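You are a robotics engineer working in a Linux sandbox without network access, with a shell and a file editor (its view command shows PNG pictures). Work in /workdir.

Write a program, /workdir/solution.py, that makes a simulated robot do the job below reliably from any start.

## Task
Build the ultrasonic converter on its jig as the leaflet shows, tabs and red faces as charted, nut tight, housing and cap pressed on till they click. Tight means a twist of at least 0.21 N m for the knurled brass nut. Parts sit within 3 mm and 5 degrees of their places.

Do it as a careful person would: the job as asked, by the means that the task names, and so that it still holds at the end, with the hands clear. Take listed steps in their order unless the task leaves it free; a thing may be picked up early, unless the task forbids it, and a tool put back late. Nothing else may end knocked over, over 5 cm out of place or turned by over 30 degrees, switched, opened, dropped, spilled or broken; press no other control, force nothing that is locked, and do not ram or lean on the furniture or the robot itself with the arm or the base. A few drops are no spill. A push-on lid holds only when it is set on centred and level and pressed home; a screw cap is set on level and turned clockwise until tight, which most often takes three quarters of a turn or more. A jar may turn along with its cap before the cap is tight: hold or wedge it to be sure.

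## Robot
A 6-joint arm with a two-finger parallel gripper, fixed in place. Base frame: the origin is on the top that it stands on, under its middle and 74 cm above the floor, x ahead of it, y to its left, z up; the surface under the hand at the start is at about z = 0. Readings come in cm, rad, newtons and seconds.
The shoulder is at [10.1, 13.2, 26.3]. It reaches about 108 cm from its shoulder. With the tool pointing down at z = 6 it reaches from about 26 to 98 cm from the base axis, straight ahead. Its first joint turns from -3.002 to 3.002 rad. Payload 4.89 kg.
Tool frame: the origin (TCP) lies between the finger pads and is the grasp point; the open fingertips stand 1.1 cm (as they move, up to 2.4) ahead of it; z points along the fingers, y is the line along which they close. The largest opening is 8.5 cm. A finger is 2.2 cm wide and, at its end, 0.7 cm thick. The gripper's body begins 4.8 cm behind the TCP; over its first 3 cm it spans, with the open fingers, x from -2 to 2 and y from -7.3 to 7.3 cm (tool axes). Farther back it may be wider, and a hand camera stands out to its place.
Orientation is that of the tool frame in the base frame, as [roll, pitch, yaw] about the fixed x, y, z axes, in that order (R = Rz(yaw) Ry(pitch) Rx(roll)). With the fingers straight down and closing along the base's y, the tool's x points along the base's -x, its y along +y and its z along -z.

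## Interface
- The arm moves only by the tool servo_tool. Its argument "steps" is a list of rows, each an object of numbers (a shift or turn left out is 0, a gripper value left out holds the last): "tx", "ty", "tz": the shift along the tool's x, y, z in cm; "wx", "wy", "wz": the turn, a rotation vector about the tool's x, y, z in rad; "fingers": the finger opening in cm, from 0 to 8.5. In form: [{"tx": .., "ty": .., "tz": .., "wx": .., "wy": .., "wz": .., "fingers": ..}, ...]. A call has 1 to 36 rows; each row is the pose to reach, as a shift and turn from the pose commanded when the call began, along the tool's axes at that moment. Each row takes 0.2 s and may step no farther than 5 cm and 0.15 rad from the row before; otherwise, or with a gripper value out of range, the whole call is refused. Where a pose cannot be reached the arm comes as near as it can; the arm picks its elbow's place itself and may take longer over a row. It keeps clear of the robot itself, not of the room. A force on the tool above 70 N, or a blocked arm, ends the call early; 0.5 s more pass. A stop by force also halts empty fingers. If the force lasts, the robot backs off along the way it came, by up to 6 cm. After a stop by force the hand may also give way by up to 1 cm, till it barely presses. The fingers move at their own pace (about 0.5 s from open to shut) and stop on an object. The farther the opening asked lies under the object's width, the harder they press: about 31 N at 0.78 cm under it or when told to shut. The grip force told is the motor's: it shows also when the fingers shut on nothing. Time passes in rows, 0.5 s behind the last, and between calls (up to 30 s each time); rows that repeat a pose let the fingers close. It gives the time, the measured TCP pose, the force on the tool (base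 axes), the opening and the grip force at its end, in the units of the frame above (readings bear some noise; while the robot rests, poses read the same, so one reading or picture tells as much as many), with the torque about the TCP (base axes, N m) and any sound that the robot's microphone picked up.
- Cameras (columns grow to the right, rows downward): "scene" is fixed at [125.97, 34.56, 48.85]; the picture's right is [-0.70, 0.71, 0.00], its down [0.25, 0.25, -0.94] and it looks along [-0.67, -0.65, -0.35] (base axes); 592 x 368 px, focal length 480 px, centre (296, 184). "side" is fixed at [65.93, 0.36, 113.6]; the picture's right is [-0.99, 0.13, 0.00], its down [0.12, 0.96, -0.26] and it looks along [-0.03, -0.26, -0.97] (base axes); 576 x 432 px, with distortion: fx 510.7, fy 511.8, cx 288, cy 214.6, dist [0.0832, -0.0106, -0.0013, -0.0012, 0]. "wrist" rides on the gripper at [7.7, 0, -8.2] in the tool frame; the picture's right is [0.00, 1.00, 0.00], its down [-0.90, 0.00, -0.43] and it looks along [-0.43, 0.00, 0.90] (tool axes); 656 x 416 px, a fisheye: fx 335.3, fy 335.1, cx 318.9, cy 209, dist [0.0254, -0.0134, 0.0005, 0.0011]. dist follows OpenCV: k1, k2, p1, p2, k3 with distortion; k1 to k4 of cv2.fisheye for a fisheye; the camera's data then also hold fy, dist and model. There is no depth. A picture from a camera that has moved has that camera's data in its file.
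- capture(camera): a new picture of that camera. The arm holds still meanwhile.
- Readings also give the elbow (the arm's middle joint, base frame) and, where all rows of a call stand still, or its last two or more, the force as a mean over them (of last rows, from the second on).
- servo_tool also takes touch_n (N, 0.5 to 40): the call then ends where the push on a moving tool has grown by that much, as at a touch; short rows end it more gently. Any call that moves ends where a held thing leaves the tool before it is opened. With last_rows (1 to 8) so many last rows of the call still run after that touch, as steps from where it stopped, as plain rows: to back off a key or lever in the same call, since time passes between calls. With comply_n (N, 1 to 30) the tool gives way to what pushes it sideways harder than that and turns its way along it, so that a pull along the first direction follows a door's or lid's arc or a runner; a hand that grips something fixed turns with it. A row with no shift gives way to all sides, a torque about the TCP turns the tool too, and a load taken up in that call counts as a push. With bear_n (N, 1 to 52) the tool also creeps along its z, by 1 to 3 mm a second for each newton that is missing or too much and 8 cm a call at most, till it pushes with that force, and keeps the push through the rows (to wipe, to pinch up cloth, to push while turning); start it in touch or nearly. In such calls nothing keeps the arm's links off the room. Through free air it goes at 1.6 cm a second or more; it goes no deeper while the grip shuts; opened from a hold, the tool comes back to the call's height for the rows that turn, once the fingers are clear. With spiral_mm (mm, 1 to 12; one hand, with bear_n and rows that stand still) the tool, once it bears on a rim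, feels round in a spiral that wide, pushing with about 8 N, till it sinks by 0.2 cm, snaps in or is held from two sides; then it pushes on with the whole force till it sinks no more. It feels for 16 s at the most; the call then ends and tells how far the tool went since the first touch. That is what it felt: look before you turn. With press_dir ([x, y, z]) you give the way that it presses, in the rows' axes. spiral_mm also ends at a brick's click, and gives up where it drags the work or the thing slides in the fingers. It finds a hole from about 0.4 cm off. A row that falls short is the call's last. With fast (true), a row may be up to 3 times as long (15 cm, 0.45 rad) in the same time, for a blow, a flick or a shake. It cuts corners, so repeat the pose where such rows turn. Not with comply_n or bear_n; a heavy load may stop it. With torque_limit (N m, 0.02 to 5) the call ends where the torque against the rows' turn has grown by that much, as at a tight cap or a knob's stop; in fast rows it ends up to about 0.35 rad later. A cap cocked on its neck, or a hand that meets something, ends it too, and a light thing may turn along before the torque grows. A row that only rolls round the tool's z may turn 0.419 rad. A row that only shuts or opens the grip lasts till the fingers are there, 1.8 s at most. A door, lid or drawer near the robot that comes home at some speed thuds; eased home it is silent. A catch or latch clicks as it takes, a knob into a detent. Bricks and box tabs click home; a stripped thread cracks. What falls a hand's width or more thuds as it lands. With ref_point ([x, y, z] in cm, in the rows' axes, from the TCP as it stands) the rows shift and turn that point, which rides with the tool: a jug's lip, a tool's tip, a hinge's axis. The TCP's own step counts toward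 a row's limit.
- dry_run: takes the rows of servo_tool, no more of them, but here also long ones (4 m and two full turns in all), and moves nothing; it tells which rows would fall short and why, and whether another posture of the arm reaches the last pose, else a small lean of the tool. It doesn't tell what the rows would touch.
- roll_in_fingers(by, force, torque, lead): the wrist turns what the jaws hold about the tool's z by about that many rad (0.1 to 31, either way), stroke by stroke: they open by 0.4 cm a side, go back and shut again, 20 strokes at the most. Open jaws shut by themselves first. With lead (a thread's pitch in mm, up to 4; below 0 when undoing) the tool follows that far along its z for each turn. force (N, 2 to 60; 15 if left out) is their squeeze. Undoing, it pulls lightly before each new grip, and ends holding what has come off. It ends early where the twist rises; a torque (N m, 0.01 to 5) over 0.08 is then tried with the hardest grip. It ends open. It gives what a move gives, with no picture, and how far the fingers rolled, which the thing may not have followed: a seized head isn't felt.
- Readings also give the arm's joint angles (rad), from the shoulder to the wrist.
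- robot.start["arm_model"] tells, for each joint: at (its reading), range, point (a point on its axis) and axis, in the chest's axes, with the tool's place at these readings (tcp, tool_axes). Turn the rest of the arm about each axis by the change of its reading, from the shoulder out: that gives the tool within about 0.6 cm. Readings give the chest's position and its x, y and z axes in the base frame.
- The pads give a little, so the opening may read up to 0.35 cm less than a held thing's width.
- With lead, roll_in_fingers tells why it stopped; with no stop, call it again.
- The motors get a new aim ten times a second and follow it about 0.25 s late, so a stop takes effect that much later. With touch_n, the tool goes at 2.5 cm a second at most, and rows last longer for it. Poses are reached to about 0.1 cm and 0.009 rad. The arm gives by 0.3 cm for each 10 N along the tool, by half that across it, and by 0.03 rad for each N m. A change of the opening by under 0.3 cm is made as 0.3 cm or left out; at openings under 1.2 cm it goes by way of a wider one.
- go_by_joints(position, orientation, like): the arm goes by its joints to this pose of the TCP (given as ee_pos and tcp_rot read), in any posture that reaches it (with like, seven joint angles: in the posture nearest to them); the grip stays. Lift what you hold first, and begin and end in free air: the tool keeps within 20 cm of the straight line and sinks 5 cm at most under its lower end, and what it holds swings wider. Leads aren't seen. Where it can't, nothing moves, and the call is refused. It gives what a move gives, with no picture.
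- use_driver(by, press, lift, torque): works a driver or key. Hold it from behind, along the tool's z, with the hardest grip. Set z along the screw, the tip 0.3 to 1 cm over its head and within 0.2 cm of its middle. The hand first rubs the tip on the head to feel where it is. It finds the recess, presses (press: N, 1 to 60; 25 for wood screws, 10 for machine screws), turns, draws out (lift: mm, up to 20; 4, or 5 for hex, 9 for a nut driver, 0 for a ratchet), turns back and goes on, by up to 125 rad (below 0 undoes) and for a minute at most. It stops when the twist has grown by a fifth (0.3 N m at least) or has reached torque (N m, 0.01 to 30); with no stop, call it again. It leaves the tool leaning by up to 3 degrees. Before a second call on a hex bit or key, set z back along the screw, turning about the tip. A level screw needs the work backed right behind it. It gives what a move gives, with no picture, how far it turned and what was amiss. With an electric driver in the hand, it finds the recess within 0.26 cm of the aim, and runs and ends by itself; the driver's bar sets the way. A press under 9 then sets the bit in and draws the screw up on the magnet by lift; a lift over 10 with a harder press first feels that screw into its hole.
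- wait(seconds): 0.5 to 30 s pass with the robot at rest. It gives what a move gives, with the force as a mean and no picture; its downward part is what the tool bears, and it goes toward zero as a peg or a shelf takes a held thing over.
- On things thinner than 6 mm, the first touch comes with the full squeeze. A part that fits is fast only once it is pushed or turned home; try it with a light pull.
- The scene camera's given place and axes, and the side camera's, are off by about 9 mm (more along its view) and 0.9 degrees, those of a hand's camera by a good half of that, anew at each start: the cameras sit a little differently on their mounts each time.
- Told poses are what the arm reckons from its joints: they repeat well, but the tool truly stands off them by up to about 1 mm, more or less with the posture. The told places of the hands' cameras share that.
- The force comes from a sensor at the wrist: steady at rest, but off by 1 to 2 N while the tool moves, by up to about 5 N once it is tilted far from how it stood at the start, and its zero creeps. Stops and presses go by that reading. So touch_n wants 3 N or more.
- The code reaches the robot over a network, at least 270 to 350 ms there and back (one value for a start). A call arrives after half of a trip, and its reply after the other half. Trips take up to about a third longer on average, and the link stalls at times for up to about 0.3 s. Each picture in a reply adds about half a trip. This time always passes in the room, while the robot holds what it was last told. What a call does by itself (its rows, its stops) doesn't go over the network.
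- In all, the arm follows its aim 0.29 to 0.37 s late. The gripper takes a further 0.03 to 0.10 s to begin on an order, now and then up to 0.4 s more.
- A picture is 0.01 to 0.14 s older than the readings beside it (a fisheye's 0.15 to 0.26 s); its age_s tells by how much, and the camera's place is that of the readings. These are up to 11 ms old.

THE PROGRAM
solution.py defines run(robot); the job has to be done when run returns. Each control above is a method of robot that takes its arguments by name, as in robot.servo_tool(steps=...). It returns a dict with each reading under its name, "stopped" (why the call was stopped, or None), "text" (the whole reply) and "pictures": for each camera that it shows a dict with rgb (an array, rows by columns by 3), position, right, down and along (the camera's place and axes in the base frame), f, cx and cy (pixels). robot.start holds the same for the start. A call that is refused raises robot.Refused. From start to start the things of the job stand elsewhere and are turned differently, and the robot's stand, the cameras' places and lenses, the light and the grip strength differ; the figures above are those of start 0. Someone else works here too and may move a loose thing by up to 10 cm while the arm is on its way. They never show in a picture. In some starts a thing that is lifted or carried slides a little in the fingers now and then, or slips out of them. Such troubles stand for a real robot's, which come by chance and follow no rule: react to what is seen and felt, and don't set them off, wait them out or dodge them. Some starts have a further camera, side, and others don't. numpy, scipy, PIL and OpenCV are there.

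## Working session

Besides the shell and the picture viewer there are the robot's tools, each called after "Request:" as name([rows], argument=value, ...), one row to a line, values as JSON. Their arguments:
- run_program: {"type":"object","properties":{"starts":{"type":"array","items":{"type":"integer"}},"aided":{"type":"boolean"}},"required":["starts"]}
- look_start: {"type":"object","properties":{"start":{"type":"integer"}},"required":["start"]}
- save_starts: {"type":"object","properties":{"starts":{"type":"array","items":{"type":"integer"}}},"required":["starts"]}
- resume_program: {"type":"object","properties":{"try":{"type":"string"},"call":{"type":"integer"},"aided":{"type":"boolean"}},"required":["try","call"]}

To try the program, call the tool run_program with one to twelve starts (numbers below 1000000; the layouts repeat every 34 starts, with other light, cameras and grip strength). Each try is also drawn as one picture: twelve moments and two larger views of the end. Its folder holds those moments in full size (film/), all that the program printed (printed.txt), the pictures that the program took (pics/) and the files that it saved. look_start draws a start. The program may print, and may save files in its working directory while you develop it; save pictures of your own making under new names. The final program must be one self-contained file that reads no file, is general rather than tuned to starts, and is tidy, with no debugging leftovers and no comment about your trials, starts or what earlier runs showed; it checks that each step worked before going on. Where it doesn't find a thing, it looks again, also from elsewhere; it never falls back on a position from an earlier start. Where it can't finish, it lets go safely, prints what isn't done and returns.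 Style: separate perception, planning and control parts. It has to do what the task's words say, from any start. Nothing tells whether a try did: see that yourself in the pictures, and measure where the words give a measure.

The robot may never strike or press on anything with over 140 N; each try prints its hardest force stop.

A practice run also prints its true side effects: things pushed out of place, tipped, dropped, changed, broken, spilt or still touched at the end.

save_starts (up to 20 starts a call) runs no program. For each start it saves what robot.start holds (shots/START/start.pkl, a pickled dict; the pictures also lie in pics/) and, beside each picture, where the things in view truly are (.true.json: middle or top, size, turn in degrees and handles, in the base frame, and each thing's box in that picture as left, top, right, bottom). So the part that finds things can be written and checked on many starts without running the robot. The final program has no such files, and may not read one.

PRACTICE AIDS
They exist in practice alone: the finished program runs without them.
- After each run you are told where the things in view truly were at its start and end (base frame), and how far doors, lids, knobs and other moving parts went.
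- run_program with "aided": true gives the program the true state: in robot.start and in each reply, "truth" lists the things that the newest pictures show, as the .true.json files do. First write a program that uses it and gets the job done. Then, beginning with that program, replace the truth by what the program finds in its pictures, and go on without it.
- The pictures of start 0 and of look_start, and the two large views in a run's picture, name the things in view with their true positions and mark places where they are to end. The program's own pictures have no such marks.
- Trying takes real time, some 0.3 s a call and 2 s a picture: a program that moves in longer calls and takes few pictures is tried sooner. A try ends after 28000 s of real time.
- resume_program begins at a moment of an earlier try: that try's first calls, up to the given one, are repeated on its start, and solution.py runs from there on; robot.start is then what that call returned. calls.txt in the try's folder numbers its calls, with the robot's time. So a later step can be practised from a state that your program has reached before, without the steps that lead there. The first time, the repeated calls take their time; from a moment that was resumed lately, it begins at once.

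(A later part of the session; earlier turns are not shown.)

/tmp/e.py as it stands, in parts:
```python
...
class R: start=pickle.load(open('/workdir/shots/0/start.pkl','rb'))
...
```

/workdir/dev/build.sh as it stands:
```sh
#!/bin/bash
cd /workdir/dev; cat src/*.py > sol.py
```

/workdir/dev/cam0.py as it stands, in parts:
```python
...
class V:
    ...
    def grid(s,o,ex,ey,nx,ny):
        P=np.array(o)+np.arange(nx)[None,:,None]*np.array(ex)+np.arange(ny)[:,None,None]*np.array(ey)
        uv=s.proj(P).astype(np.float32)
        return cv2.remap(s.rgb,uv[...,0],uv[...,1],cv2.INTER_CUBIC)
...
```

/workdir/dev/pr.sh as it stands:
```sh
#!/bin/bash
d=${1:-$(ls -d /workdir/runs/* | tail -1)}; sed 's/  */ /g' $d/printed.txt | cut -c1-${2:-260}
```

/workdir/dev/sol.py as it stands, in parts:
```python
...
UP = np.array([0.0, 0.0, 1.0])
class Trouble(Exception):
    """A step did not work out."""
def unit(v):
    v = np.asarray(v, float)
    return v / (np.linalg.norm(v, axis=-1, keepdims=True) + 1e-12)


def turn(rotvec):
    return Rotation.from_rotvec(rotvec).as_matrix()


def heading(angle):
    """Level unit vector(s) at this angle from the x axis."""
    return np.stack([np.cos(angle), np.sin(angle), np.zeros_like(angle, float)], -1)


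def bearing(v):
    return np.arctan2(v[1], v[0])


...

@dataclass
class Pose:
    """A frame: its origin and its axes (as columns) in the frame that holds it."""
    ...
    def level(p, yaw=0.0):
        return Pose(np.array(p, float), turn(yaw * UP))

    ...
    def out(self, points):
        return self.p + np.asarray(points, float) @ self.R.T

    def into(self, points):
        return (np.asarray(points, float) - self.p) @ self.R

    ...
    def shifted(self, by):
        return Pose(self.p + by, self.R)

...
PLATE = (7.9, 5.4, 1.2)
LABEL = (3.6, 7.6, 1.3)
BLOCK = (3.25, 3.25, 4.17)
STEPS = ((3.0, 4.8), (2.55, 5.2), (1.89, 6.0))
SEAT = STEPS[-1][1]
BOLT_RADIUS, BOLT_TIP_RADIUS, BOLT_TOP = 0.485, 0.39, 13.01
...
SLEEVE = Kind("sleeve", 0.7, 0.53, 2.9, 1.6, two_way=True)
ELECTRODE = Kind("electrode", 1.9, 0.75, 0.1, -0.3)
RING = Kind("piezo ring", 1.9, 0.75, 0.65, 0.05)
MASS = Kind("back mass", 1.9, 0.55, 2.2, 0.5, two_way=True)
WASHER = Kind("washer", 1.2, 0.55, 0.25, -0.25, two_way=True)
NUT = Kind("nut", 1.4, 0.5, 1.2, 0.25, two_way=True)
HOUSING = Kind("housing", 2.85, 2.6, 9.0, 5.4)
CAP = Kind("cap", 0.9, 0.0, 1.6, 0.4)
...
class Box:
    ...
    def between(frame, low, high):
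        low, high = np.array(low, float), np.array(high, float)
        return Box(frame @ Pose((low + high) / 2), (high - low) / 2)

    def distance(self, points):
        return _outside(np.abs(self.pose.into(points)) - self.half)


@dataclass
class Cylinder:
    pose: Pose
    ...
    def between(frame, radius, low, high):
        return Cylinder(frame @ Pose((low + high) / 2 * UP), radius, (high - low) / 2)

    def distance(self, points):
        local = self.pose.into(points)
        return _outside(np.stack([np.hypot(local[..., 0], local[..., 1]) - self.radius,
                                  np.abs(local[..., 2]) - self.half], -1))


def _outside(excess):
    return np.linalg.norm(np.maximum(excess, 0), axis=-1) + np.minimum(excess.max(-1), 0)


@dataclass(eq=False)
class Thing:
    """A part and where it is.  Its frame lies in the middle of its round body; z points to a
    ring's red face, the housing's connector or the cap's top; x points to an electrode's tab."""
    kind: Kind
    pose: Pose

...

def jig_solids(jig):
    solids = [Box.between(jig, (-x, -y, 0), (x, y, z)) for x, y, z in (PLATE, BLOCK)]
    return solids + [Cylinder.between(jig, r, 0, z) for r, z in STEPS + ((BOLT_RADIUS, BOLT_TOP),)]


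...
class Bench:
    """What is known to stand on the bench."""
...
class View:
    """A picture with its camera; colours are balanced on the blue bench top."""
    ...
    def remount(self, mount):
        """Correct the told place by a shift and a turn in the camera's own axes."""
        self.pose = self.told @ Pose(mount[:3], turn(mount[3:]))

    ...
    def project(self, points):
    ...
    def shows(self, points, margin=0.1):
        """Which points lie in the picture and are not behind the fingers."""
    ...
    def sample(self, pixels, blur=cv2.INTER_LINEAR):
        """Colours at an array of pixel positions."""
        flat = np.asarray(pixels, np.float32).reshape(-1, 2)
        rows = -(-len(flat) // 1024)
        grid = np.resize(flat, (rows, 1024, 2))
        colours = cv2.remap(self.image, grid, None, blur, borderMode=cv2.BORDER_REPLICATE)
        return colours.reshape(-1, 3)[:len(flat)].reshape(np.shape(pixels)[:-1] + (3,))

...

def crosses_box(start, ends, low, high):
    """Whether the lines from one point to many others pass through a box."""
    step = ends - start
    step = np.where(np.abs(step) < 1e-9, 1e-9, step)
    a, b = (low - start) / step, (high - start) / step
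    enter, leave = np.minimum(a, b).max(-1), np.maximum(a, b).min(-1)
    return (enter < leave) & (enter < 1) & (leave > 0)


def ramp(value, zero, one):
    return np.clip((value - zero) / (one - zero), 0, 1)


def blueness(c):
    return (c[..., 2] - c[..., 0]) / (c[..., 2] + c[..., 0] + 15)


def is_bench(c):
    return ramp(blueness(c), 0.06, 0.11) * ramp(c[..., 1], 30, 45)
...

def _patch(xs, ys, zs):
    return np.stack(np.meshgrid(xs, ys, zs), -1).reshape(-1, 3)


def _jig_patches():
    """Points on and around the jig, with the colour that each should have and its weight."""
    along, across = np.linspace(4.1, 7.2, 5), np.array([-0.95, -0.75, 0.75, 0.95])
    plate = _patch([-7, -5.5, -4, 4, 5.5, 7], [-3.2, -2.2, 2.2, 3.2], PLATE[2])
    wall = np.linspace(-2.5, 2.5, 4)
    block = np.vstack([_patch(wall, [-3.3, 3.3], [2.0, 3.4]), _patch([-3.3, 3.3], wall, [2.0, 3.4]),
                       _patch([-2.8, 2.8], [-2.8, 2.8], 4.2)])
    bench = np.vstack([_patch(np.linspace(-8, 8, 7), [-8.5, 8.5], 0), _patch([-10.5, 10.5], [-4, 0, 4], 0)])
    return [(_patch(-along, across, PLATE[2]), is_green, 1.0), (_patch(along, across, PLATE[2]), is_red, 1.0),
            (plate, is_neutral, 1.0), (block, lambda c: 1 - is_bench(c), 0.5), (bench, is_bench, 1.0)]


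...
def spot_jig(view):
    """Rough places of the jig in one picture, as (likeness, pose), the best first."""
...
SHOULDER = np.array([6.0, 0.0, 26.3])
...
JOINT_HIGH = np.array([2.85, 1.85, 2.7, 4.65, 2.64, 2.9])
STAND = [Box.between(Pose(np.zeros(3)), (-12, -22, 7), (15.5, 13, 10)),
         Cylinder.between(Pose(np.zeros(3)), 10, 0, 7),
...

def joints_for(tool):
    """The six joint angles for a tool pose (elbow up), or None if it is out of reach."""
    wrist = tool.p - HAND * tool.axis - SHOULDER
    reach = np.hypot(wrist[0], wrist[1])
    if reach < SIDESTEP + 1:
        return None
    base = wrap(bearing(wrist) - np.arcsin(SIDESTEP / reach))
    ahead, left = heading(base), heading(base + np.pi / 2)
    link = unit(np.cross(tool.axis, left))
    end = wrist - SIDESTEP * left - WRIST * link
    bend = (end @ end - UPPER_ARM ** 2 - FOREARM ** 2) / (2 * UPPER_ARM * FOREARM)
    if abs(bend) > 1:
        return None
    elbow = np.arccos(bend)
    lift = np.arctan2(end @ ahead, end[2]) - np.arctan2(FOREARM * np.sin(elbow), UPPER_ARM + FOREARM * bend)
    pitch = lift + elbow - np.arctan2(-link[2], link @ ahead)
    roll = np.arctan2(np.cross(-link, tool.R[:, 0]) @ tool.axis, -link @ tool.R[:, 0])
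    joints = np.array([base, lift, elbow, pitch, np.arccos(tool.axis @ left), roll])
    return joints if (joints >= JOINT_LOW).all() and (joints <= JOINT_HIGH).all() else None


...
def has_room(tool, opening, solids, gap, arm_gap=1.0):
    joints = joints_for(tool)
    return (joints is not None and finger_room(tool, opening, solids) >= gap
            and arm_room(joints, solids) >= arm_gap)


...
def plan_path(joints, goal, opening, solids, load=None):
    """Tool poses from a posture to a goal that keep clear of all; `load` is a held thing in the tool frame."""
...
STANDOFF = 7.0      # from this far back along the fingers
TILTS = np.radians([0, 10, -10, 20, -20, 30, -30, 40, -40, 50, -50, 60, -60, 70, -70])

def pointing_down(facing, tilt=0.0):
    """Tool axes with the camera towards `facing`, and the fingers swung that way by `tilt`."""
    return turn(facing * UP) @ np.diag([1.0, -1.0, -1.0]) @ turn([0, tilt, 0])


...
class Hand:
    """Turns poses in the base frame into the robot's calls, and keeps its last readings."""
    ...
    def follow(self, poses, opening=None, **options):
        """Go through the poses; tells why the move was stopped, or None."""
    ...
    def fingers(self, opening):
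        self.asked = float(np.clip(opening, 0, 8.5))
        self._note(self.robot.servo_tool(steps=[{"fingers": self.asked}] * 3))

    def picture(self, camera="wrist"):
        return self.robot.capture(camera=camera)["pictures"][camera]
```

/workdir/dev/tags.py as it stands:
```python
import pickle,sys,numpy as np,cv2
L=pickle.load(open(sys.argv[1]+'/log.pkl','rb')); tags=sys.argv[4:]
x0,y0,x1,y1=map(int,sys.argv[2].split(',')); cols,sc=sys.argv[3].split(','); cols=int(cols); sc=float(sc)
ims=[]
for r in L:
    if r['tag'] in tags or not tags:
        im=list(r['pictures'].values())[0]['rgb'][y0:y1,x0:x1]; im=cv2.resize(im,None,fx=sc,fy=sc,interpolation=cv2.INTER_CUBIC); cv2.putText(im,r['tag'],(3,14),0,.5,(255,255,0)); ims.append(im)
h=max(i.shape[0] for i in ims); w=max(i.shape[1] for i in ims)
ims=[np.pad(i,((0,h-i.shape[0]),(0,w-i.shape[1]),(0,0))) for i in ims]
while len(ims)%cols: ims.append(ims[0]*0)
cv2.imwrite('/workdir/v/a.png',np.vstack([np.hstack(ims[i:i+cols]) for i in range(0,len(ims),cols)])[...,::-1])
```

Request:
resume_program(try="runs/010_start0", call=236, aided=true)

```text
start 0: the program ran to its end; ended at 720 s after 74 calls; force stops 0; side effects: none; picture: runs/012_start0/film.png
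truly, at the start (base frame, cm): white insulating sleeve middle [64.3, -34.5, 3.5], turned 151.0 degrees; copper electrode middle [33.6, -18.4, 2.6], turned -5.0 degrees; piezo ring middle [77.7, -35.1, 2.3], turned 151.0 degrees; copper electrode middle [33.8, -24.5, 2.6], turned -161.0 degrees; piezo ring middle [74.8, -40.3, 2.3], turned 151.0 degrees; copper electrode middle [24.0, -19.5, 2.6], turned 22.0 degrees; piezo ring middle [69.5, -37.4, 2.3], turned 151.0 degrees; copper electrode middle [24.3, -25.6, 2.6], turned 179.0 degrees; piezo ring middle [72.4, -32.2, 2.3], turned 151.0 degrees; steel back mass middle [95.1, -24.7, 1.1], turned 48.0 degrees; thick washer middle [67.2, -29.3, 2.1], turned 151.0 degrees; knurled brass nut middle [96.0, -36.0, 0.6], turned -17.0 degrees; black converter housing middle [35.6, -37.4, 2.9], turned -55.0 degrees; red dust cap middle [50.0, -8.4, 0.8], turned 18.0 degrees; electrode board middle [28.9, -22.0, 1.2], turned -173.0 degrees
truly, at the end (base frame, cm): piezo ring middle [76.1, -35.9, 2.1], turned 144.0 degrees; piezo ring middle [51.0, -27.6, 8.2], turned -157.0 degrees; steel back mass middle [51.0, -27.5, 9.9], turned 158.0 degrees; knurled brass nut middle [51.0, -27.5, 11.9], turned -78.0 degrees; black converter housing middle [51.0, -27.5, 10.0], turned 165.0 degrees; red dust cap middle [51.0, -27.5, 14.8], turned 51.0 degrees; ring board middle [71.0, -34.8, 1.2], turned 151.0 degrees; electrode board middle [28.9, -22.0, 1.2], turned -173.0 degrees; stack chart middle [29.5, -60.0, 13.3], turned -178.0 degrees; leaflet middle [78.0, -59.8, 13.3], turned 177.0 degrees
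s allow a turn about the tool's z of": [3.84, -2.269]}
   T press black converter housing [51.0, -27.5, 10.0] 165.0 0 [4.8, 15.1] [5.7, 5.7, 10.3]
   T hdone black converter housing [51.0, -27.5, 10.0] 165.0 0 [4.8, 15.1] [5.7, 5.7, 10.3]
== cap tilt 0.0 0.0031165246500195905
  err [ 0.02  -0.03   0.029] None
  grip [50.01 -8.43  2.84] F [0.2, 1.1, 0.9] T [-0.18, 0.03, 0.0] w 1.8 18.6 None []
  err [-0.004  0.031  1.76 ]
   T above red dust cap [51.1, -27.6, 16.4] 48.0 0 [15.6, 17.2] [1.8, 1.8, 1.6]
[-0.034  0.041  1.07 ] {'stopped': "stopped in row 7: the force on the tool changed by as much as was asked; the commanded pose now lies on the row's line, as far along as the tool got", 'ee_pos': [51.05, -27.54, 17.71], 'wrist_torque': [-0.14, 0.09, 0.0], 'grip_width': 1.8, 'grip_force': 17.7, "joints allow a turn about the tool's z of": [3.84, -2.094], 'stopped in row 7': "the force on the tool changed by as much as was asked; the commanded pose now lies on the row's line, as far along as the tool got"}
   T touch red dust cap [51.0, -27.5, 15.7] 48.0 0 [14.9, 16.5] [1.8, 1.8, 1.6]
[-0.024  0.021  0.3  ] {'stopped': None, 'ee_pos': [51.06, -27.56, 16.94], 'mean force': [-0.85, 2.03, 4.48], 'wrist_torque': [-0.14, 0.1, 0.01], 'grip_width': 1.8, 'grip_force': 18.6, "joints allow a turn about the tool's z of": [3.84, -2.094]}
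   T press red dust cap [51.0, -27.5, 14.9] 48.0 0 [14.1, 15.7] [1.8, 1.8, 1.6]
[-0.044  0.071  0.04 ] {'stopped': None, 'ee_pos': [51.04, -27.51, 16.68], 'mean force': [-2.52, 4.05, 11.96], 'wrist_torque': [-0.06, 0.16, 0.01], 'grip_width': 1.8, 'grip_force': 18.5, "joints allow a turn about the tool's z of": [3.84, -2.094], 'heard': 'snap'}
   T press red dust cap [51.0, -27.5, 14.8] 48.0 0 [14.0, 15.6] [1.8, 1.8, 1.6]
[ 0.046  0.041 -0.3  ] {'stopped': None, 'ee_pos': [51.13, -27.54, 16.34], 'mean force': [-1.38, 5.52, 17.42], 'wrist_torque': [0.05, 0.1, -0.03], 'grip_width': 1.8, 'grip_force': 17.7, "joints allow a turn about the tool's z of": [3.84, -2.094]}
   T press red dust cap [51.0, -27.5, 14.8] 50.0 0 [14.0, 15.6] [1.8, 1.8, 1.6]
[ 0.056  0.041 -0.34 ] {'stopped': None, 'ee_pos': [51.14, -27.54, 16.3], 'mean force': [-3.46, 8.78, 28.44], 'wrist_torque': [0.1, 0.23, -0.01], 'grip_width': 1.8, 'grip_force': 17.7, "joints allow a turn about the tool's z of": [3.84, -2.094]}
   T press red dust cap [51.0, -27.5, 14.8] 51.0 0 [14.0, 15.6] [1.8, 1.8, 1.6]
   T cdone red dust cap [51.0, -27.5, 14.8] 51.0 0 [14.0, 15.6] [1.8, 1.8, 1.6]
```

```bash
cd /workdir; dev/pr.sh "" 420 | sed 's/stopped in row \([0-9]*\): the force on the tool changed by as much as was asked; the commanded pose now lies on the row.s line, as far along as the tool got/TOUCH/'; python dev/tags.py $(ls -d runs/* | tail -1) 120,40,520,400 4,1 h0 h2 housing_look housing_held housing_overpark housing_parked housing_above hdone cap_look cap_above cdone
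```

```text
 T s knurled brass nut [51.0, -27.5, 11.9] -78.0 0 [11.3, 12.5] [2.8, 2.8, 1.2]
 T h0 black converter housing [35.6, -37.4, 2.9] -55.0 90 [0.0, 5.7] [5.7, 5.7, 10.3]
 T h2 black converter housing [35.6, -37.4, 2.9] -55.0 90 [0.0, 5.7] [5.7, 5.7, 10.3]
== housing tilt 29.999999999999996 1.0474150374754116
 err [ 0.061 0.003 -0.025] None
 grip [ 36.29 -38.29 3.23] F [0.9, 0.0, -0.5] T [0.02, 0.1, 0.03] w 5.67 30.6 None []
park [ 63.06 -12.56 4.5 ] [ 0.665 -0.553 -0.503]
 down [ 62.84 -12.24 6.31] F [1.6, 2.4, 2.3] T [-0.04, 0.33, -0.31] w 5.67 31.1 TOUCH []
[0.036 0.034 0.035]
 T housing_parked black converter housing [63.2, -12.4, 5.2] 141.0 0 [0.0, 10.3] [5.7, 5.7, 10.3]
== housing tilt 0.0 0.0011741444642597116
 err [ 0.01 -0.02 -0.037] None
 grip [ 63.08 -12.56 7.33] F [-0.1, 1.6, 0.4] T [-0.21, -0.05, 0.01] w 5.53 24.8 None []
 err [ 0.002 -0.008 8.54 ]
 T above black converter housing [51.1, -27.5, 18.5] 165.0 0 [13.3, 23.7] [5.7, 5.7, 10.3]
[-0.008 -0.008 0.16 ] {'stopped': "TOUCH", 'ee_pos': [51.07, -27.56, 12.29], 'wrist_torque': [-0.15, 0.05, 0.02], 'grip_width': 5.53, 'grip_force': 24.2, "joints allow a turn about the tool's z of": [3.84, -2.269], 'stopped in row 31': "the force on the tool changed by as muc
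 T touch black converter housing [51.1, -27.5, 10.1] 165.0 1 [4.9, 15.3] [5.7, 5.7, 10.3]
[ 0.002 -0.028 0.12 ] {'stopped': None, 'ee_pos': [51.08, -27.58, 12.25], 'mean force': [-1.92, 3.01, 9.68], 'wrist_torque': [-0.1, 0.15, 0.0], 'grip_width': 5.53, 'grip_force': 24.5, "joints allow a turn about the tool's z of": [3.84, -2.269]}
 T press black converter housing [51.1, -27.6, 10.1] 165.0 1 [4.9, 15.3] [5.7, 5.7, 10.3]
[ 0.092 -0.038 -0.3 ] {'stopped': None, 'ee_pos': [51.17, -27.59, 11.83], 'mean force': [-1.8, 2.96, 16.01], 'wrist_torque': [-0.07, 0.11, 0.02], 'grip_width': 5.53, 'grip_force': 24.6, "joints allow a turn about the tool's z of": [3.84, -2.269]}
 T press black converter housing [51.1, -27.6, 10.0] 165.0 1 [4.8, 15.2] [5.7, 5.7, 10.3]
[ 0.032 0.022 -1.31 ] {'stopped': None, 'ee_pos': [51.11, -27.53, 10.82], 'mean force': [-3.76, 5.12, 21.7], 'wrist_torque': [-0.04, 0.1, 0.0], 'grip_width': 5.53, 'grip_force': 24.4, "joints allow a turn about the tool's z of": [3.84, -2.269], 'heard': 'snap'}
 T press black converter housing [51.0, -27.5, 10.0] 165.0 0 [4.8, 15.1] [5.7, 5.7, 10.3]
[ 0.042 0.022 -1.32 ] {'stopped': None, 'ee_pos': [51.12, -27.53, 10.81], 'mean force': [-8.29, 9.1, 37.37], 'wrist_torque': [0.01, 0.22, 0.0], 'grip_width': 5.53, 'grip_force': 24.6, "joints allow a turn about the tool's z of": [3.84, -2.269]}
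 T press black converter housing [51.0, -27.5, 10.0] 165.0 0 [4.8, 15.1] [5.7, 5.7, 10.3]
 T hdone black converter housing [51.0, -27.5, 10.0] 165.0 0 [4.8, 15.1] [5.7, 5.7, 10.3]
== cap tilt 0.0 0.0031165246500195905
 err [ 0.02 -0.03 0.029] None
 grip [50.01 -8.43 2.84] F [0.2, 1.1, 0.9] T [-0.18, 0.03, 0.0] w 1.8 18.6 None []
 err [-0.004 0.031 1.76 ]
 T above red dust cap [51.1, -27.6, 16.4] 48.0 0 [15.6, 17.2] [1.8, 1.8, 1.6]
[-0.034 0.041 1.07 ] {'stopped': "TOUCH", 'ee_pos': [51.05, -27.54, 17.71], 'wrist_torque': [-0.14, 0.09, 0.0], 'grip_width': 1.8, 'grip_force': 17.7, "joints allow a turn about the tool's z of": [3.84, -2.094], 'stopped in row 7': "the force on the tool changed by as much as 
 T touch red dust cap [51.0, -27.5, 15.7] 48.0 0 [14.9, 16.5] [1.8, 1.8, 1.6]
[-0.024 0.021 0.3 ] {'stopped': None, 'ee_pos': [51.06, -27.56, 16.94], 'mean force': [-0.85, 2.03, 4.48], 'wrist_torque': [-0.14, 0.1, 0.01], 'grip_width': 1.8, 'grip_force': 18.6, "joints allow a turn about the tool's z of": [3.84, -2.094]}
 T press red dust cap [51.0, -27.5, 14.9] 48.0 0 [14.1, 15.7] [1.8, 1.8, 1.6]
[-0.044 0.071 0.04 ] {'stopped': None, 'ee_pos': [51.04, -27.51, 16.68], 'mean force': [-2.52, 4.05, 11.96], 'wrist_torque': [-0.06, 0.16, 0.01], 'grip_width': 1.8, 'grip_force': 18.5, "joints allow a turn about the tool's z of": [3.84, -2.094], 'heard': 'snap'}
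 T press red dust cap [51.0, -27.5, 14.8] 48.0 0 [14.0, 15.6] [1.8, 1.8, 1.6]
[ 0.046 0.041 -0.3 ] {'stopped': None, 'ee_pos': [51.13, -27.54, 16.34], 'mean force': [-1.38, 5.52, 17.42], 'wrist_torque': [0.05, 0.1, -0.03], 'grip_width': 1.8, 'grip_force': 17.7, "joints allow a turn about the tool's z of": [3.84, -2.094]}
 T press red dust cap [51.0, -27.5, 14.8] 50.0 0 [14.0, 15.6] [1.8, 1.8, 1.6]
[ 0.056 0.041 -0.34 ] {'stopped': None, 'ee_pos': [51.14, -27.54, 16.3], 'mean force': [-3.46, 8.78, 28.44], 'wrist_torque': [0.1, 0.23, -0.01], 'grip_width': 1.8, 'grip_force': 17.7, "joints allow a turn about the tool's z of": [3.84, -2.094]}
 T press red dust cap [51.0, -27.5, 14.8] 51.0 0 [14.0, 15.6] [1.8, 1.8, 1.6]
 T cdone red dust cap [51.0, -27.5, 14.8] 51.0 0 [14.0, 15.6] [1.8, 1.8, 1.6]
```

View /workdir/v/a.png

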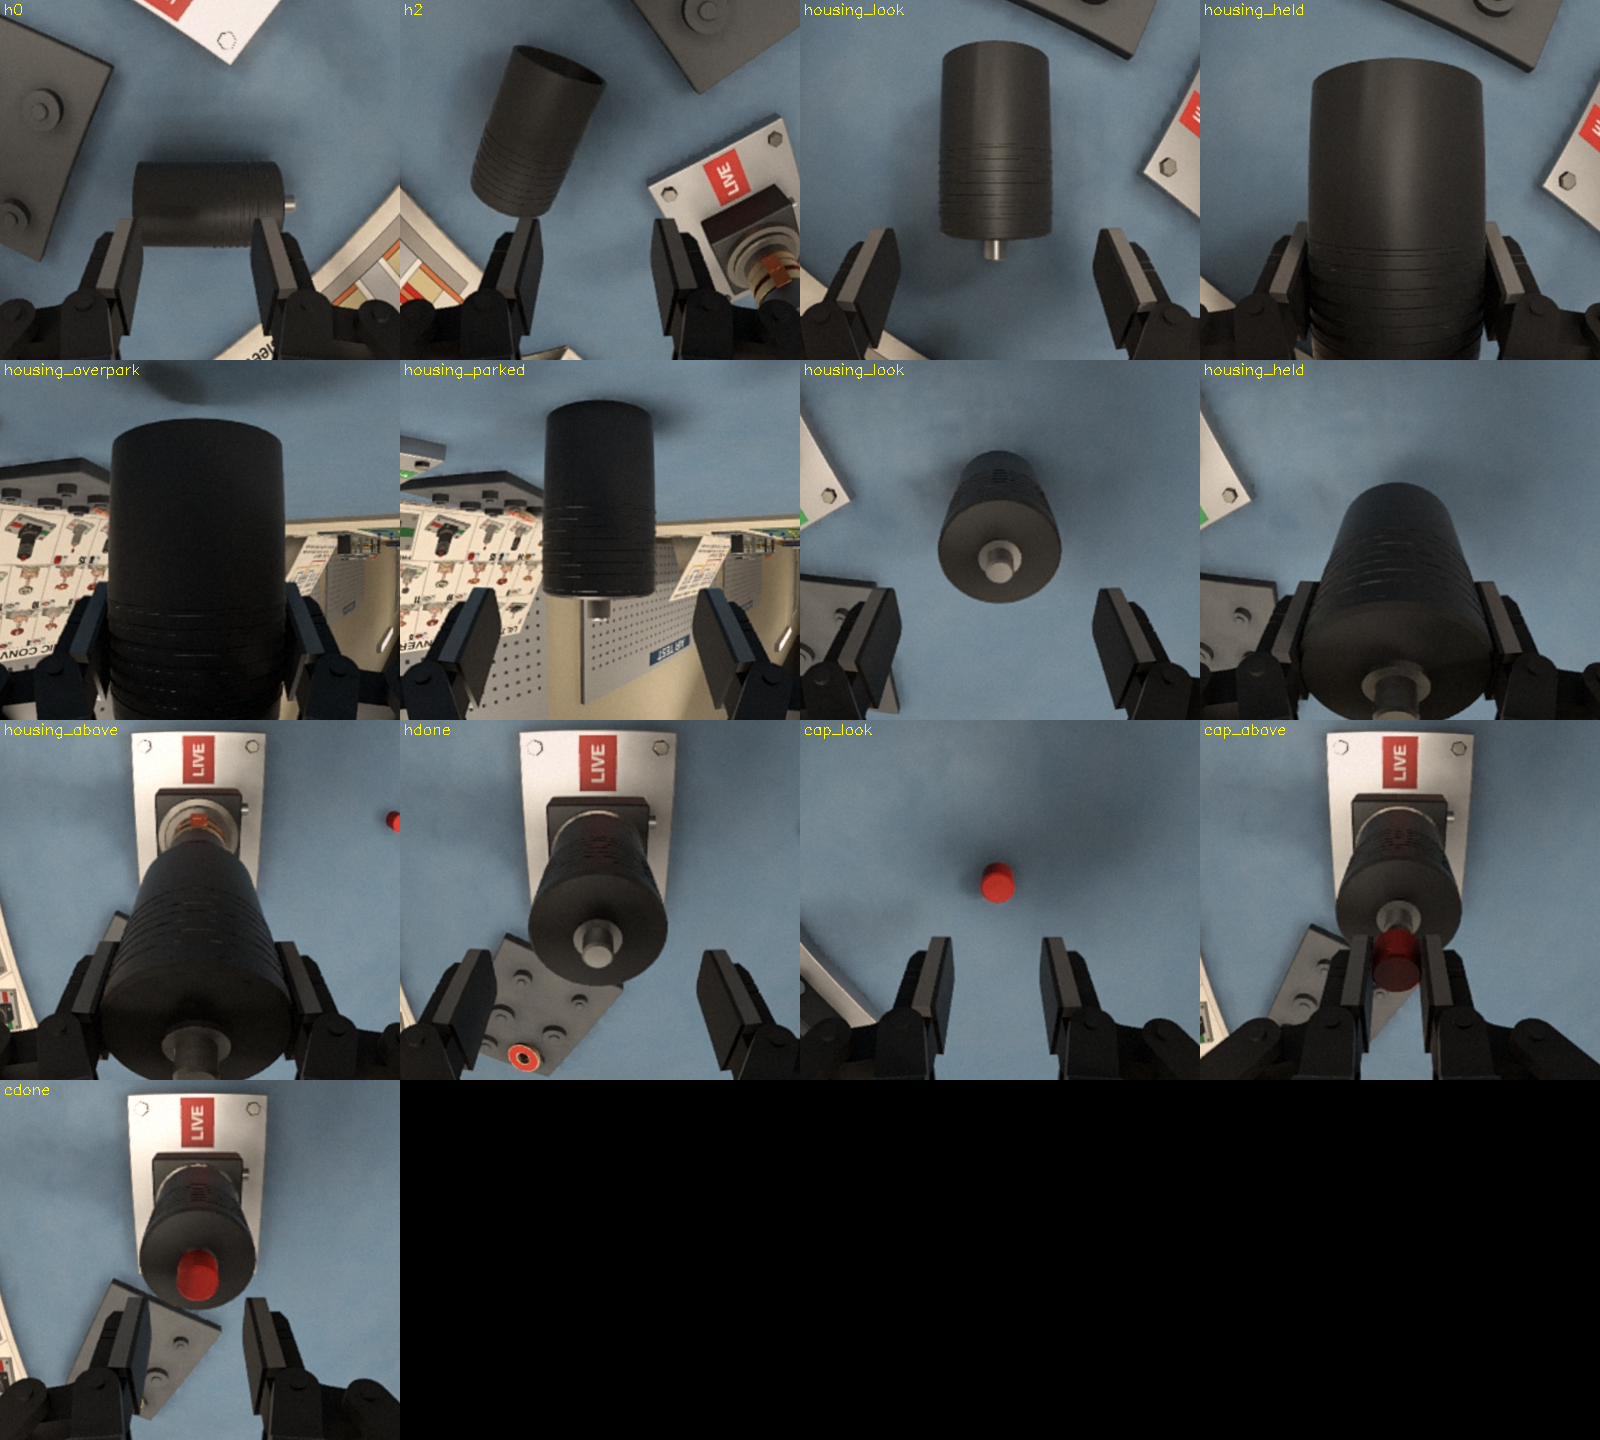

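```bash
cd /workdir/dev; python - <<'EOF'
p='src/b_sizes.py'; s=open(p).read()
s=s.replace("""        return _outside(np.abs(self.pose.into(points)) - self.half)
""","""        return _outside(np.abs(self.pose.into(points)) - self.half)

    def hides(self, eye, points, margin=0.0):
        return crosses_box(self.pose.into(eye), self.pose.into(points), -self.half - margin, self.half + margin)
""")
s=s.replace("""                                  np.abs(local[..., 2]) - self.half], -1))
""","""                                  np.abs(local[..., 2]) - self.half], -1))

    def hides(self, eye, points, margin=0.0):
        start = self.pose.into(eye)
        step = self.pose.into(points) - start
        a = (step[..., :2] ** 2).sum(-1) + 1e-12
        b = step[..., :2] @ start[:2] / a
        root = np.sqrt(np.maximum(b * b - (start[:2] @ start[:2] - (self.radius + margin) ** 2) / a, 0))
        rate = np.where(np.abs(step[..., 2]) < 1e-9, 1e-9, step[..., 2])
        middle, half = -start[2] / rate, (self.half + margin) / np.abs(rate)
        enter, leave = np.maximum(-b - root, middle - half), np.minimum(-b + root, middle + half)
        return (enter < leave) & (enter < 1) & (leave > 0)
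""")
s=s.replace("""def _outside(excess):""",'''def crosses_box(start, ends, low, high):
    """Whether the lines from one point to many others pass through a box."""
    step = ends - start
    step = np.where(np.abs(step) < 1e-9, 1e-9, step)
    a, b = (low - start) / step, (high - start) / step
    enter, leave = np.minimum(a, b).max(-1), np.maximum(a, b).min(-1)
    return (enter < leave) & (enter < 1) & (leave > 0)


def in_sight(eye, points, solids, margin=0.0):
    """Which points no solid hides from the eye."""
    seen = np.ones(np.shape(points)[:-1], bool)
    for solid in solids:
        seen &= ~solid.hides(eye, points, margin)
    return seen


def _outside(excess):''')
s=s.replace("""def jig_solids(jig):""",'''# The stand of the robot: its plate, its foot and its post.
STAND = [Box.between(Pose(np.zeros(3)), (-12, -22, 7), (15.5, 13, 10)),
         Cylinder.between(Pose(np.zeros(3)), 10, 0, 7),
         Cylinder.between(Pose(np.array([-8, -17.5, 0])), 3.5, 10, 120)]


def jig_solids(jig):''')
open(p,'w').write(s)
p='src/m_arm.py'; s=open(p).read()
a=s.index("STAND = ["); b=s.index("\n\n\ndef joints_for"); s=s[:a].rstrip('\n')+s[b:]
s=s.replace("_patch(","grid(")
open(p,'w').write(s)
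p='src/c_view.py'; s=open(p).read()
a=s.index("def crosses_box"); b=s.index("def ramp"); s=s[:a]+s[b:]
open(p,'w').write(s)
p='src/d_jig.py'; s=open(p).read()
a=s.index("def _patch"); b=s.index("def _jig_patches"); s=s[:a]+s[b:]; s=s.replace("_patch(","grid(")
s+='''def jig_outline(eye):
    """The jig's edges in its own frame, as an eye at this place sees them."""
    near, far, side = LABEL
    edges = [_rectangle((-x, -y), (x, y), z, 14) for x, y, z in (PLATE, BLOCK)]
    for way in (1, -1):
        corners = [(way * x, y, PLATE[2]) for x, y in ((near, side), (far, side), (far, -side), (near, -side))]
        edges += [_stroke(a, b, 10) for a, b in zip(corners, corners[1:])]
    edges += [_circle(radius, z, 40) for radius, z in STEPS]
    edges += [_circle(BOLT_TIP_RADIUS, BOLT_TOP, 20), _flanks(BOLT_RADIUS, SEAT + 0.5, BOLT_TOP - 0.4, eye, 22)]
    edges = np.vstack(edges)
    return edges[in_sight(eye, edges[:, :3], jig_solids(Pose(np.zeros(3)))[:-1]
                          + [Cylinder.between(Pose(np.zeros(3)), BOLT_TIP_RADIUS, 0, BOLT_TOP)], -0.02)]


def calibrate(views, jig):
    """The jig's pose and the hand camera's true mount, from views all round the jig."""
    spread = (3, 3, 0.1, 0.002, 0.002, 0.3)
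    jig = fit_edges(views, jig_outline, slide(views[0], jig_outline, jig, 14), spread, (10, 8, 6))
    fit = fit_edges(views, jig_outline, jig.pose, spread, (8, 6, 4, 3, 2, 1.5, 1.5), mount=np.zeros(6))
    return fit


'''
open(p,'w').write(s)
p='src/n_grasp.py'; s=open(p).read(); s=s.replace("_patch(","grid(")
s+='''def find_viewpoints(bench, joints, target, distance, tilts, facings=None, opening=8.5, sight=0.26):
    """Tool poses from which the hand camera has a clear view of a point, the handiest first.

    The point is to show `sight` rad from the tool's z, towards the fingers."""
    solids, found = bench.solids(), []
    for tilt in tilts:
        for facing in np.radians(np.arange(0, 360, 20)) if facings is None else facings:
            axes = pointing_down(facing, tilt)
            eye = target - distance * axes @ [-np.sin(sight), 0, np.cos(sight)]
            tool = Pose(eye - axes @ CAMERA, axes)
            if has_room(tool, opening, solids, 2.0, 2.0) and in_sight(eye, target + UP, STAND, 0.5):
                found.append((2 * abs(tilt) + 0.4 * np.abs(joints_for(tool) - joints).sum(), tool))
    return [tool for _, tool in sorted(found, key=lambda f: f[0])]


'''
s=s.replace("TILTS = np","CAMERA = np.array([7.7, 0.0, -8.2])\nTILTS = np")
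open(p,'w').write(s)
p='src/a_head.py'; s=open(p).read()
s=s.replace("@dataclass\nclass Pose",'''def grid(xs, ys, zs):
    return np.stack(np.meshgrid(xs, ys, zs), -1).reshape(-1, 3).astype(float)


@dataclass
class Pose''')
open(p,'w').write(s)
EOF
cat > src/d_edges.py <<'EOF'
# ----------------------------------------------------------------------------
# Perception: laying a thing's edges on the pictures
#
# An outline is a function from the eye's place to rows of (point, direction),
# all in the thing's own frame.
# ----------------------------------------------------------------------------

def _circle(radius, z, count):
    angles = np.linspace(0, 2 * np.pi, count, endpoint=False)
    return np.c_[radius * heading(angles) + z * UP, heading(angles + np.pi / 2)]


def _stroke(start, end, count):
    points = np.linspace(start, end, 2 * count + 1)[1::2]
    return np.c_[points, np.tile(unit(np.subtract(end, start)), (count, 1))]


def _rectangle(low, high, z, count):
    corners = [(low[0], low[1], z), (high[0], low[1], z), (high[0], high[1], z), (low[0], high[1], z)]
    return np.vstack([_stroke(corners[i - 1], corners[i], count) for i in range(4)])


def _flanks(radius, low, high, eye, count):
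    """The two lines along which a cylinder turns away from the eye."""
    half = np.arccos(min(radius / (np.hypot(eye[0], eye[1]) + 1e-9), 1))
    feet = radius * heading(bearing(eye) + np.array([half, -half]))
    return np.vstack([_stroke(foot + low * UP, foot + high * UP, count if half > 0.3 else 0) for foot in feet])


class Probe:
    """The contrast along short lines across a thing's edges in one view."""
    STEP = 0.25

    def __init__(self, view, outline, pose, reach, others=()):
        edges = outline(pose.into(view.pose.p))
        points = pose.out(edges[:, :3])
        seen = view.shows(points) & in_sight(view.pose.p, points, others, 0.03)
        self.share = seen.mean()
        self.points = points = points[seen]
        pixels = view.project(points)
        rates = np.stack([(view.project(points + 0.01 * e) - pixels) * 100 for e in np.eye(3)], -1)
        along = unit(np.einsum("nij,nj->ni", rates, edges[seen, 3:] @ pose.R.T))
        self.normals = along[:, ::-1] * [-1, 1]
        self.rates = np.einsum("ni,nij->nj", self.normals, rates)
        steps = np.arange(-reach - 1.5, reach + 1.51, self.STEP)
        self.steps = steps[3:-3]
        if not len(points):
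            self.contrast = np.zeros((0, len(self.steps)))
            return
        lines = pixels[:, None] + self.normals[:, None] * steps[:, None]
        colours = sum(view.sample(lines + side * along[:, None], cv2.INTER_CUBIC) for side in (-1, 0, 1)) / 3
        change = np.linalg.norm(colours[:, 6:] - colours[:, :-6], axis=-1)
        self.contrast = cv2.GaussianBlur(change / (colours[:, 3:-3].mean(-1) + 60), (0, 0), 1.2, sigmaY=0.01)

    def nearest_edges(self, reach):
        """For each line, where the likeliest edge lies (in pixels) and how clear it is (0 to 1)."""
        c = self.contrast
        peaks = np.zeros_like(c)
        peaks[:, 1:-1] = np.where((c[:, 1:-1] >= c[:, 2:]) & (c[:, 1:-1] > c[:, :-2]), c[:, 1:-1], 0)
        best = np.clip(np.argmax(np.sqrt(peaks) * np.exp(-0.5 * (self.steps / reach) ** 2), 1), 1, c.shape[1] - 2)
        rows = np.arange(len(c))
        before, at, after = c[rows, best - 1], c[rows, best], c[rows, best + 1]
        fraction = np.clip(0.5 * (before - after) / (before - 2 * at + after - 1e-9), -1, 1)
        return self.steps[best] + self.STEP * fraction, ramp(peaks[rows, best], 0.03, 0.12)


@dataclass
class Fit:
    pose: Pose
    support: float          # the share of the edges that the pictures bear out
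    mount: np.ndarray = None


def slide(view, outline, pose, reach, ways=np.eye(3)[:2], others=()):
    """Shift a pose along two directions, by up to `reach` pixels, to where its edges are clearest."""
    probe = Probe(view, outline, pose, 1.5 * reach, others)
    if len(probe.points) < 8:
        return pose
    rates = probe.rates @ np.transpose(ways)
    sizes = np.maximum(np.abs(rates).max(0), 0.3 * np.abs(rates).max())
    shifts = grid(*[np.arange(-reach, reach + 0.1, 0.75) / size for size in sizes], 0)[:, :2]
    at = np.clip((shifts @ rates.T - probe.steps[0]) / probe.STEP + 0.5, 0, len(probe.steps) - 1).astype(int)
    clearness = probe.contrast / (probe.contrast + 0.15)
    return pose.shifted(shifts[clearness[np.arange(len(rates)), at].mean(1).argmax()] @ ways)


def fit_edges(views, outline, pose, spread, reaches=(4, 2.5, 1.5, 1.5), others=(), axes=np.eye(3), mount=None):
    """Refine a pose on the views' edges.

    `spread` tells how far it may be off: shifts along `axes`, then turns about them.  Given a
    `mount`, the camera's place on the hand is refined too."""
    stiffness = np.diag(1 / np.r_[spread, [0.6] * 3, [0.015] * 3] ** 2)
    moved = np.zeros(12)
    for reach in reaches:
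        rows, gaps, weights = [], [], []
        for view in views:
            probe = Probe(view, outline, pose, reach, others)
            gap, weight = probe.nearest_edges(reach)
            lever = np.cross(probe.points - pose.p, probe.rates)
            eye_lever = np.cross(probe.points - view.pose.p, probe.rates)
            camera = -np.c_[probe.rates @ view.pose.R, eye_lever @ view.pose.R] * (mount is not None)
            rows.append(np.c_[probe.rates @ axes, lever @ axes, camera])
            gaps.append(gap)
            weights.append(weight)
        rows, gaps, weights = np.vstack(rows), np.concatenate(gaps), np.concatenate(weights)
        step = np.zeros(12)
        for scale in (1.0, 0.6, 0.4, 0.3, 0.3):
            trust = 2 * weights / (1 + ((gaps - rows @ step) / (scale * reach)) ** 2)
            step = np.linalg.solve(rows.T * trust @ rows + stiffness, rows.T @ (trust * gaps) - stiffness @ moved)
        moved += step
        pose = Pose(pose.p + axes @ step[:3], turn(axes @ step[3:6]) @ pose.R)
        if mount is not None:
            mount = mount + step[6:]
            for view in views:
                view.remount(mount)
    borne_out = weights * ramp(np.abs(gaps - rows @ step), 1.2, 0.6)
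    return Fit(pose, float(borne_out.sum() / (len(borne_out) + 4)), mount)


EOF
git -C /workdir status >/dev/null 2>&1; mv src/d_jig.py src/e_jig.py; ./build.sh; cat > t3.py <<'EOF'
from sol import *
import pickle,time
np.set_printoptions(precision=3,suppress=True,linewidth=200)
L=[r for r in pickle.load(open('/workdir/runs/004_start0/log.pkl','rb')) if r['tag']=='jig']
def mk(r):
    s=r['state']; return View(r['pictures']['wrist'],None,Pose(np.array(s['ee_pos']),Rotation.from_euler('xyz',s['tcp_rot']).as_matrix()),s['grip_width'])
for idx in (range(len(L)),[0,1,2,3],[0,2,4,6,8]):
    V=[mk(L[i]) for i in idx]; t=time.time()
    sc,j=spot_jig(V[0])[0]; f=calibrate(V,j); print(sc,j.p,f.pose.p,np.degrees(f.pose.yaw),f.support,f.mount,time.time()-t)
EOF
python t3.py
```

```text
0.9344988523464858 [ 50.75  -27.437   0.   ] [ 51.06  -27.563  -0.01 ] -179.9844896463258 0.8119655319846735 [ 0.02  -0.218  0.45  -0.011  0.006 -0.003] 1.0256664752960205
0.9344988523464858 [ 50.75  -27.437   0.   ] [ 51.064 -27.547   0.143] 179.87029835372553 0.8071971277000988 [ 0.038 -0.14   0.305 -0.011  0.005 -0.001] 0.5381898880004883
0.9344988523464858 [ 50.75  -27.437   0.   ] [ 51.064 -27.563   0.001] 179.9846049623385 0.7963675980919686 [ 0.03  -0.192  0.437 -0.01   0.005 -0.002] 0.583186149597168
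```

```bash
cd /workdir/dev; cat > src/r_look.py <<'EOF'
# ----------------------------------------------------------------------------
# The job: getting about and looking
# ----------------------------------------------------------------------------

class Scout:
    """Moves the hand through free air, and keeps the picture of the bench up to date."""

    def __init__(self, robot):
        self.hand = Hand(robot)
        self.bench = Bench()
        self.mount = None
        self.load = None

    def look(self):
        return View(self.hand.picture(), self.mount, self.hand.pose, self.hand.opening)

    def travel(self, goal, opening=None):
        """Go to a pose by a free way; tells whether the hand got there."""
        width = self.hand.opening if opening is None else opening
        path = plan_path(self.hand.joints, goal, width, self.bench.solids(), self.load)
        return path is not None and self.hand.follow(path, opening) is None

    def look_at(self, target, distance, tilts=(0, 0.3, -0.3, 0.6, -0.6), facings=None):
        """A view of a point from the handiest place, or None."""
        for tool in find_viewpoints(self.bench, self.hand.joints, target, distance, tilts, facings)[:4]:
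            if self.travel(tool, 8.5):
                return self.look()
        return None

    def find_jig(self):
        """Look for the jig where the start pictures hint at it, else all round; then measure it."""
        hints = [hint for picture in self.hand.robot.start["pictures"].values() for hint in spot_jig(View(picture))]
        hints = [bearing(pose.p - SHOULDER) for score, pose in sorted(hints, key=lambda h: -h[0])[:2] if score > 0.6]
        for way in hints + list(np.radians([0, -45, -90, -135, 45, 90, 135])):
            lookout = Pose(SHOULDER + 38 * heading(way) + 8 * UP, pointing_down(way + np.pi, -0.2))
            if self.travel(lookout, 8.5):
                for score, rough in spot_jig(self.look())[:1]:
                    if score > 0.72 and self._measure_jig(rough):
                        return
        raise Trouble("the jig was not found")

    def _place_jig(self, jig):
        """Until the leaflet and the chart are measured, keep off all the bench's back."""
        self.bench.jig = jig
        self.bench.cards = [jig @ Pose.level([x, 13, 0]) for x in (-40, 0, 40)]

    def _measure_jig(self, rough):
        self._place_jig(rough)
        views = []
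        for distance, tilt, way in ((24, 0.0, 0), (20, -0.3, 1), (28, -0.3, 2), (23, 0.15, 3), (19, -0.15, 4)):
            facings = rough.yaw + np.pi * (0.4 * way + np.array([0, 0.15, -0.15]))
            view = self.look_at(rough.out(5 * UP), distance, (tilt, tilt / 2), facings)
            views += [] if view is None else [view]
        spots = [spot for view in views[:3] for spot in spot_jig(view)[:1]]
        if len(views) < 3 or not spots:
            return False
        fit = calibrate(views, max(spots, key=lambda s: s[0])[1])
        if fit.support > 0.5:
            self.mount = fit.mount
            self._place_jig(fit.pose)
        return fit.support > 0.5


EOF
cat > dev_wrap.py <<'EOF'

# ---- dev harness
import pickle, traceback, time as _time
np.set_printoptions(precision=2,suppress=True,linewidth=200)
class Rec:
    def __init__(s,robot):
        s.r=robot; s.start=robot.start; s.Refused=robot.Refused; s.log=[('start',{},dict(robot.start),'')]; s.tag=''
    def __getattr__(s,name):
        f=getattr(s.r,name)
        def call(**kw):
            r=f(**kw); d=dict(r)
            if name!='capture': d.pop('truth',None)
            s.log.append((name,kw,d,s.tag)); return r
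        return call
    def save(s): pickle.dump(s.log,open('log.pkl','wb'))
EOF
cat > exp2.py <<'EOF'
KINDS={'white insulating sleeve':SLEEVE,'copper electrode':ELECTRODE,'piezo ring':RING,'steel back mass':MASS,'thick washer':WASHER,'knurled brass nut':NUT,'black converter housing':HOUSING,'red dust cap':CAP}
def run(robot):
    R=Rec(robot); s=Scout(R)
    try:
        R.tag='jig'; s.find_jig(); J=s.bench.jig; print('jig',J.p,np.degrees(J.yaw),s.mount*[1,1,1,100,100,100],len(R.log))
        R.log.append(('cal',{},dict(p=J.p,R=J.R,mount=s.mount),''))
        R.tag='survey'; side=np.sign(J.into(SHOULDER)[0])
        for x,y in ((38,-1),(19,0),(0,0),(-19,0),(-38,-1)):
            v=s.look_at(J.out([side*x,y,0]),40)
            if v is None: print('no view',x)
        T={}
        for n,k,d,t in R.log:
            for x in d.get('truth',[]): T[(x['name'],tuple(x['centre']))]=x
        seen=set(); s.bench.cards=[J@Pose.level([x,17,0]) for x in (-40,0,40)]
        for x in sorted(T.values(),key=lambda x:side*J.into(x['centre'])[0]):
            key=(x['name'],x['tilt'])
            if x['name'] in KINDS and key not in seen:
                seen.add(key); R.tag='close '+x['name']
                v=s.look_at(np.array(x['centre']),22 if 'housing' in x['name'] else 19,(0,0.3,-0.3,0.6,-0.6,0.85))
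                if v is None: print('no close view',x['name'])
    finally: R.save()
EOF
./build.sh; cat sol.py dev_wrap.py exp2.py > ../solution.py
```

```text
(no output)
```

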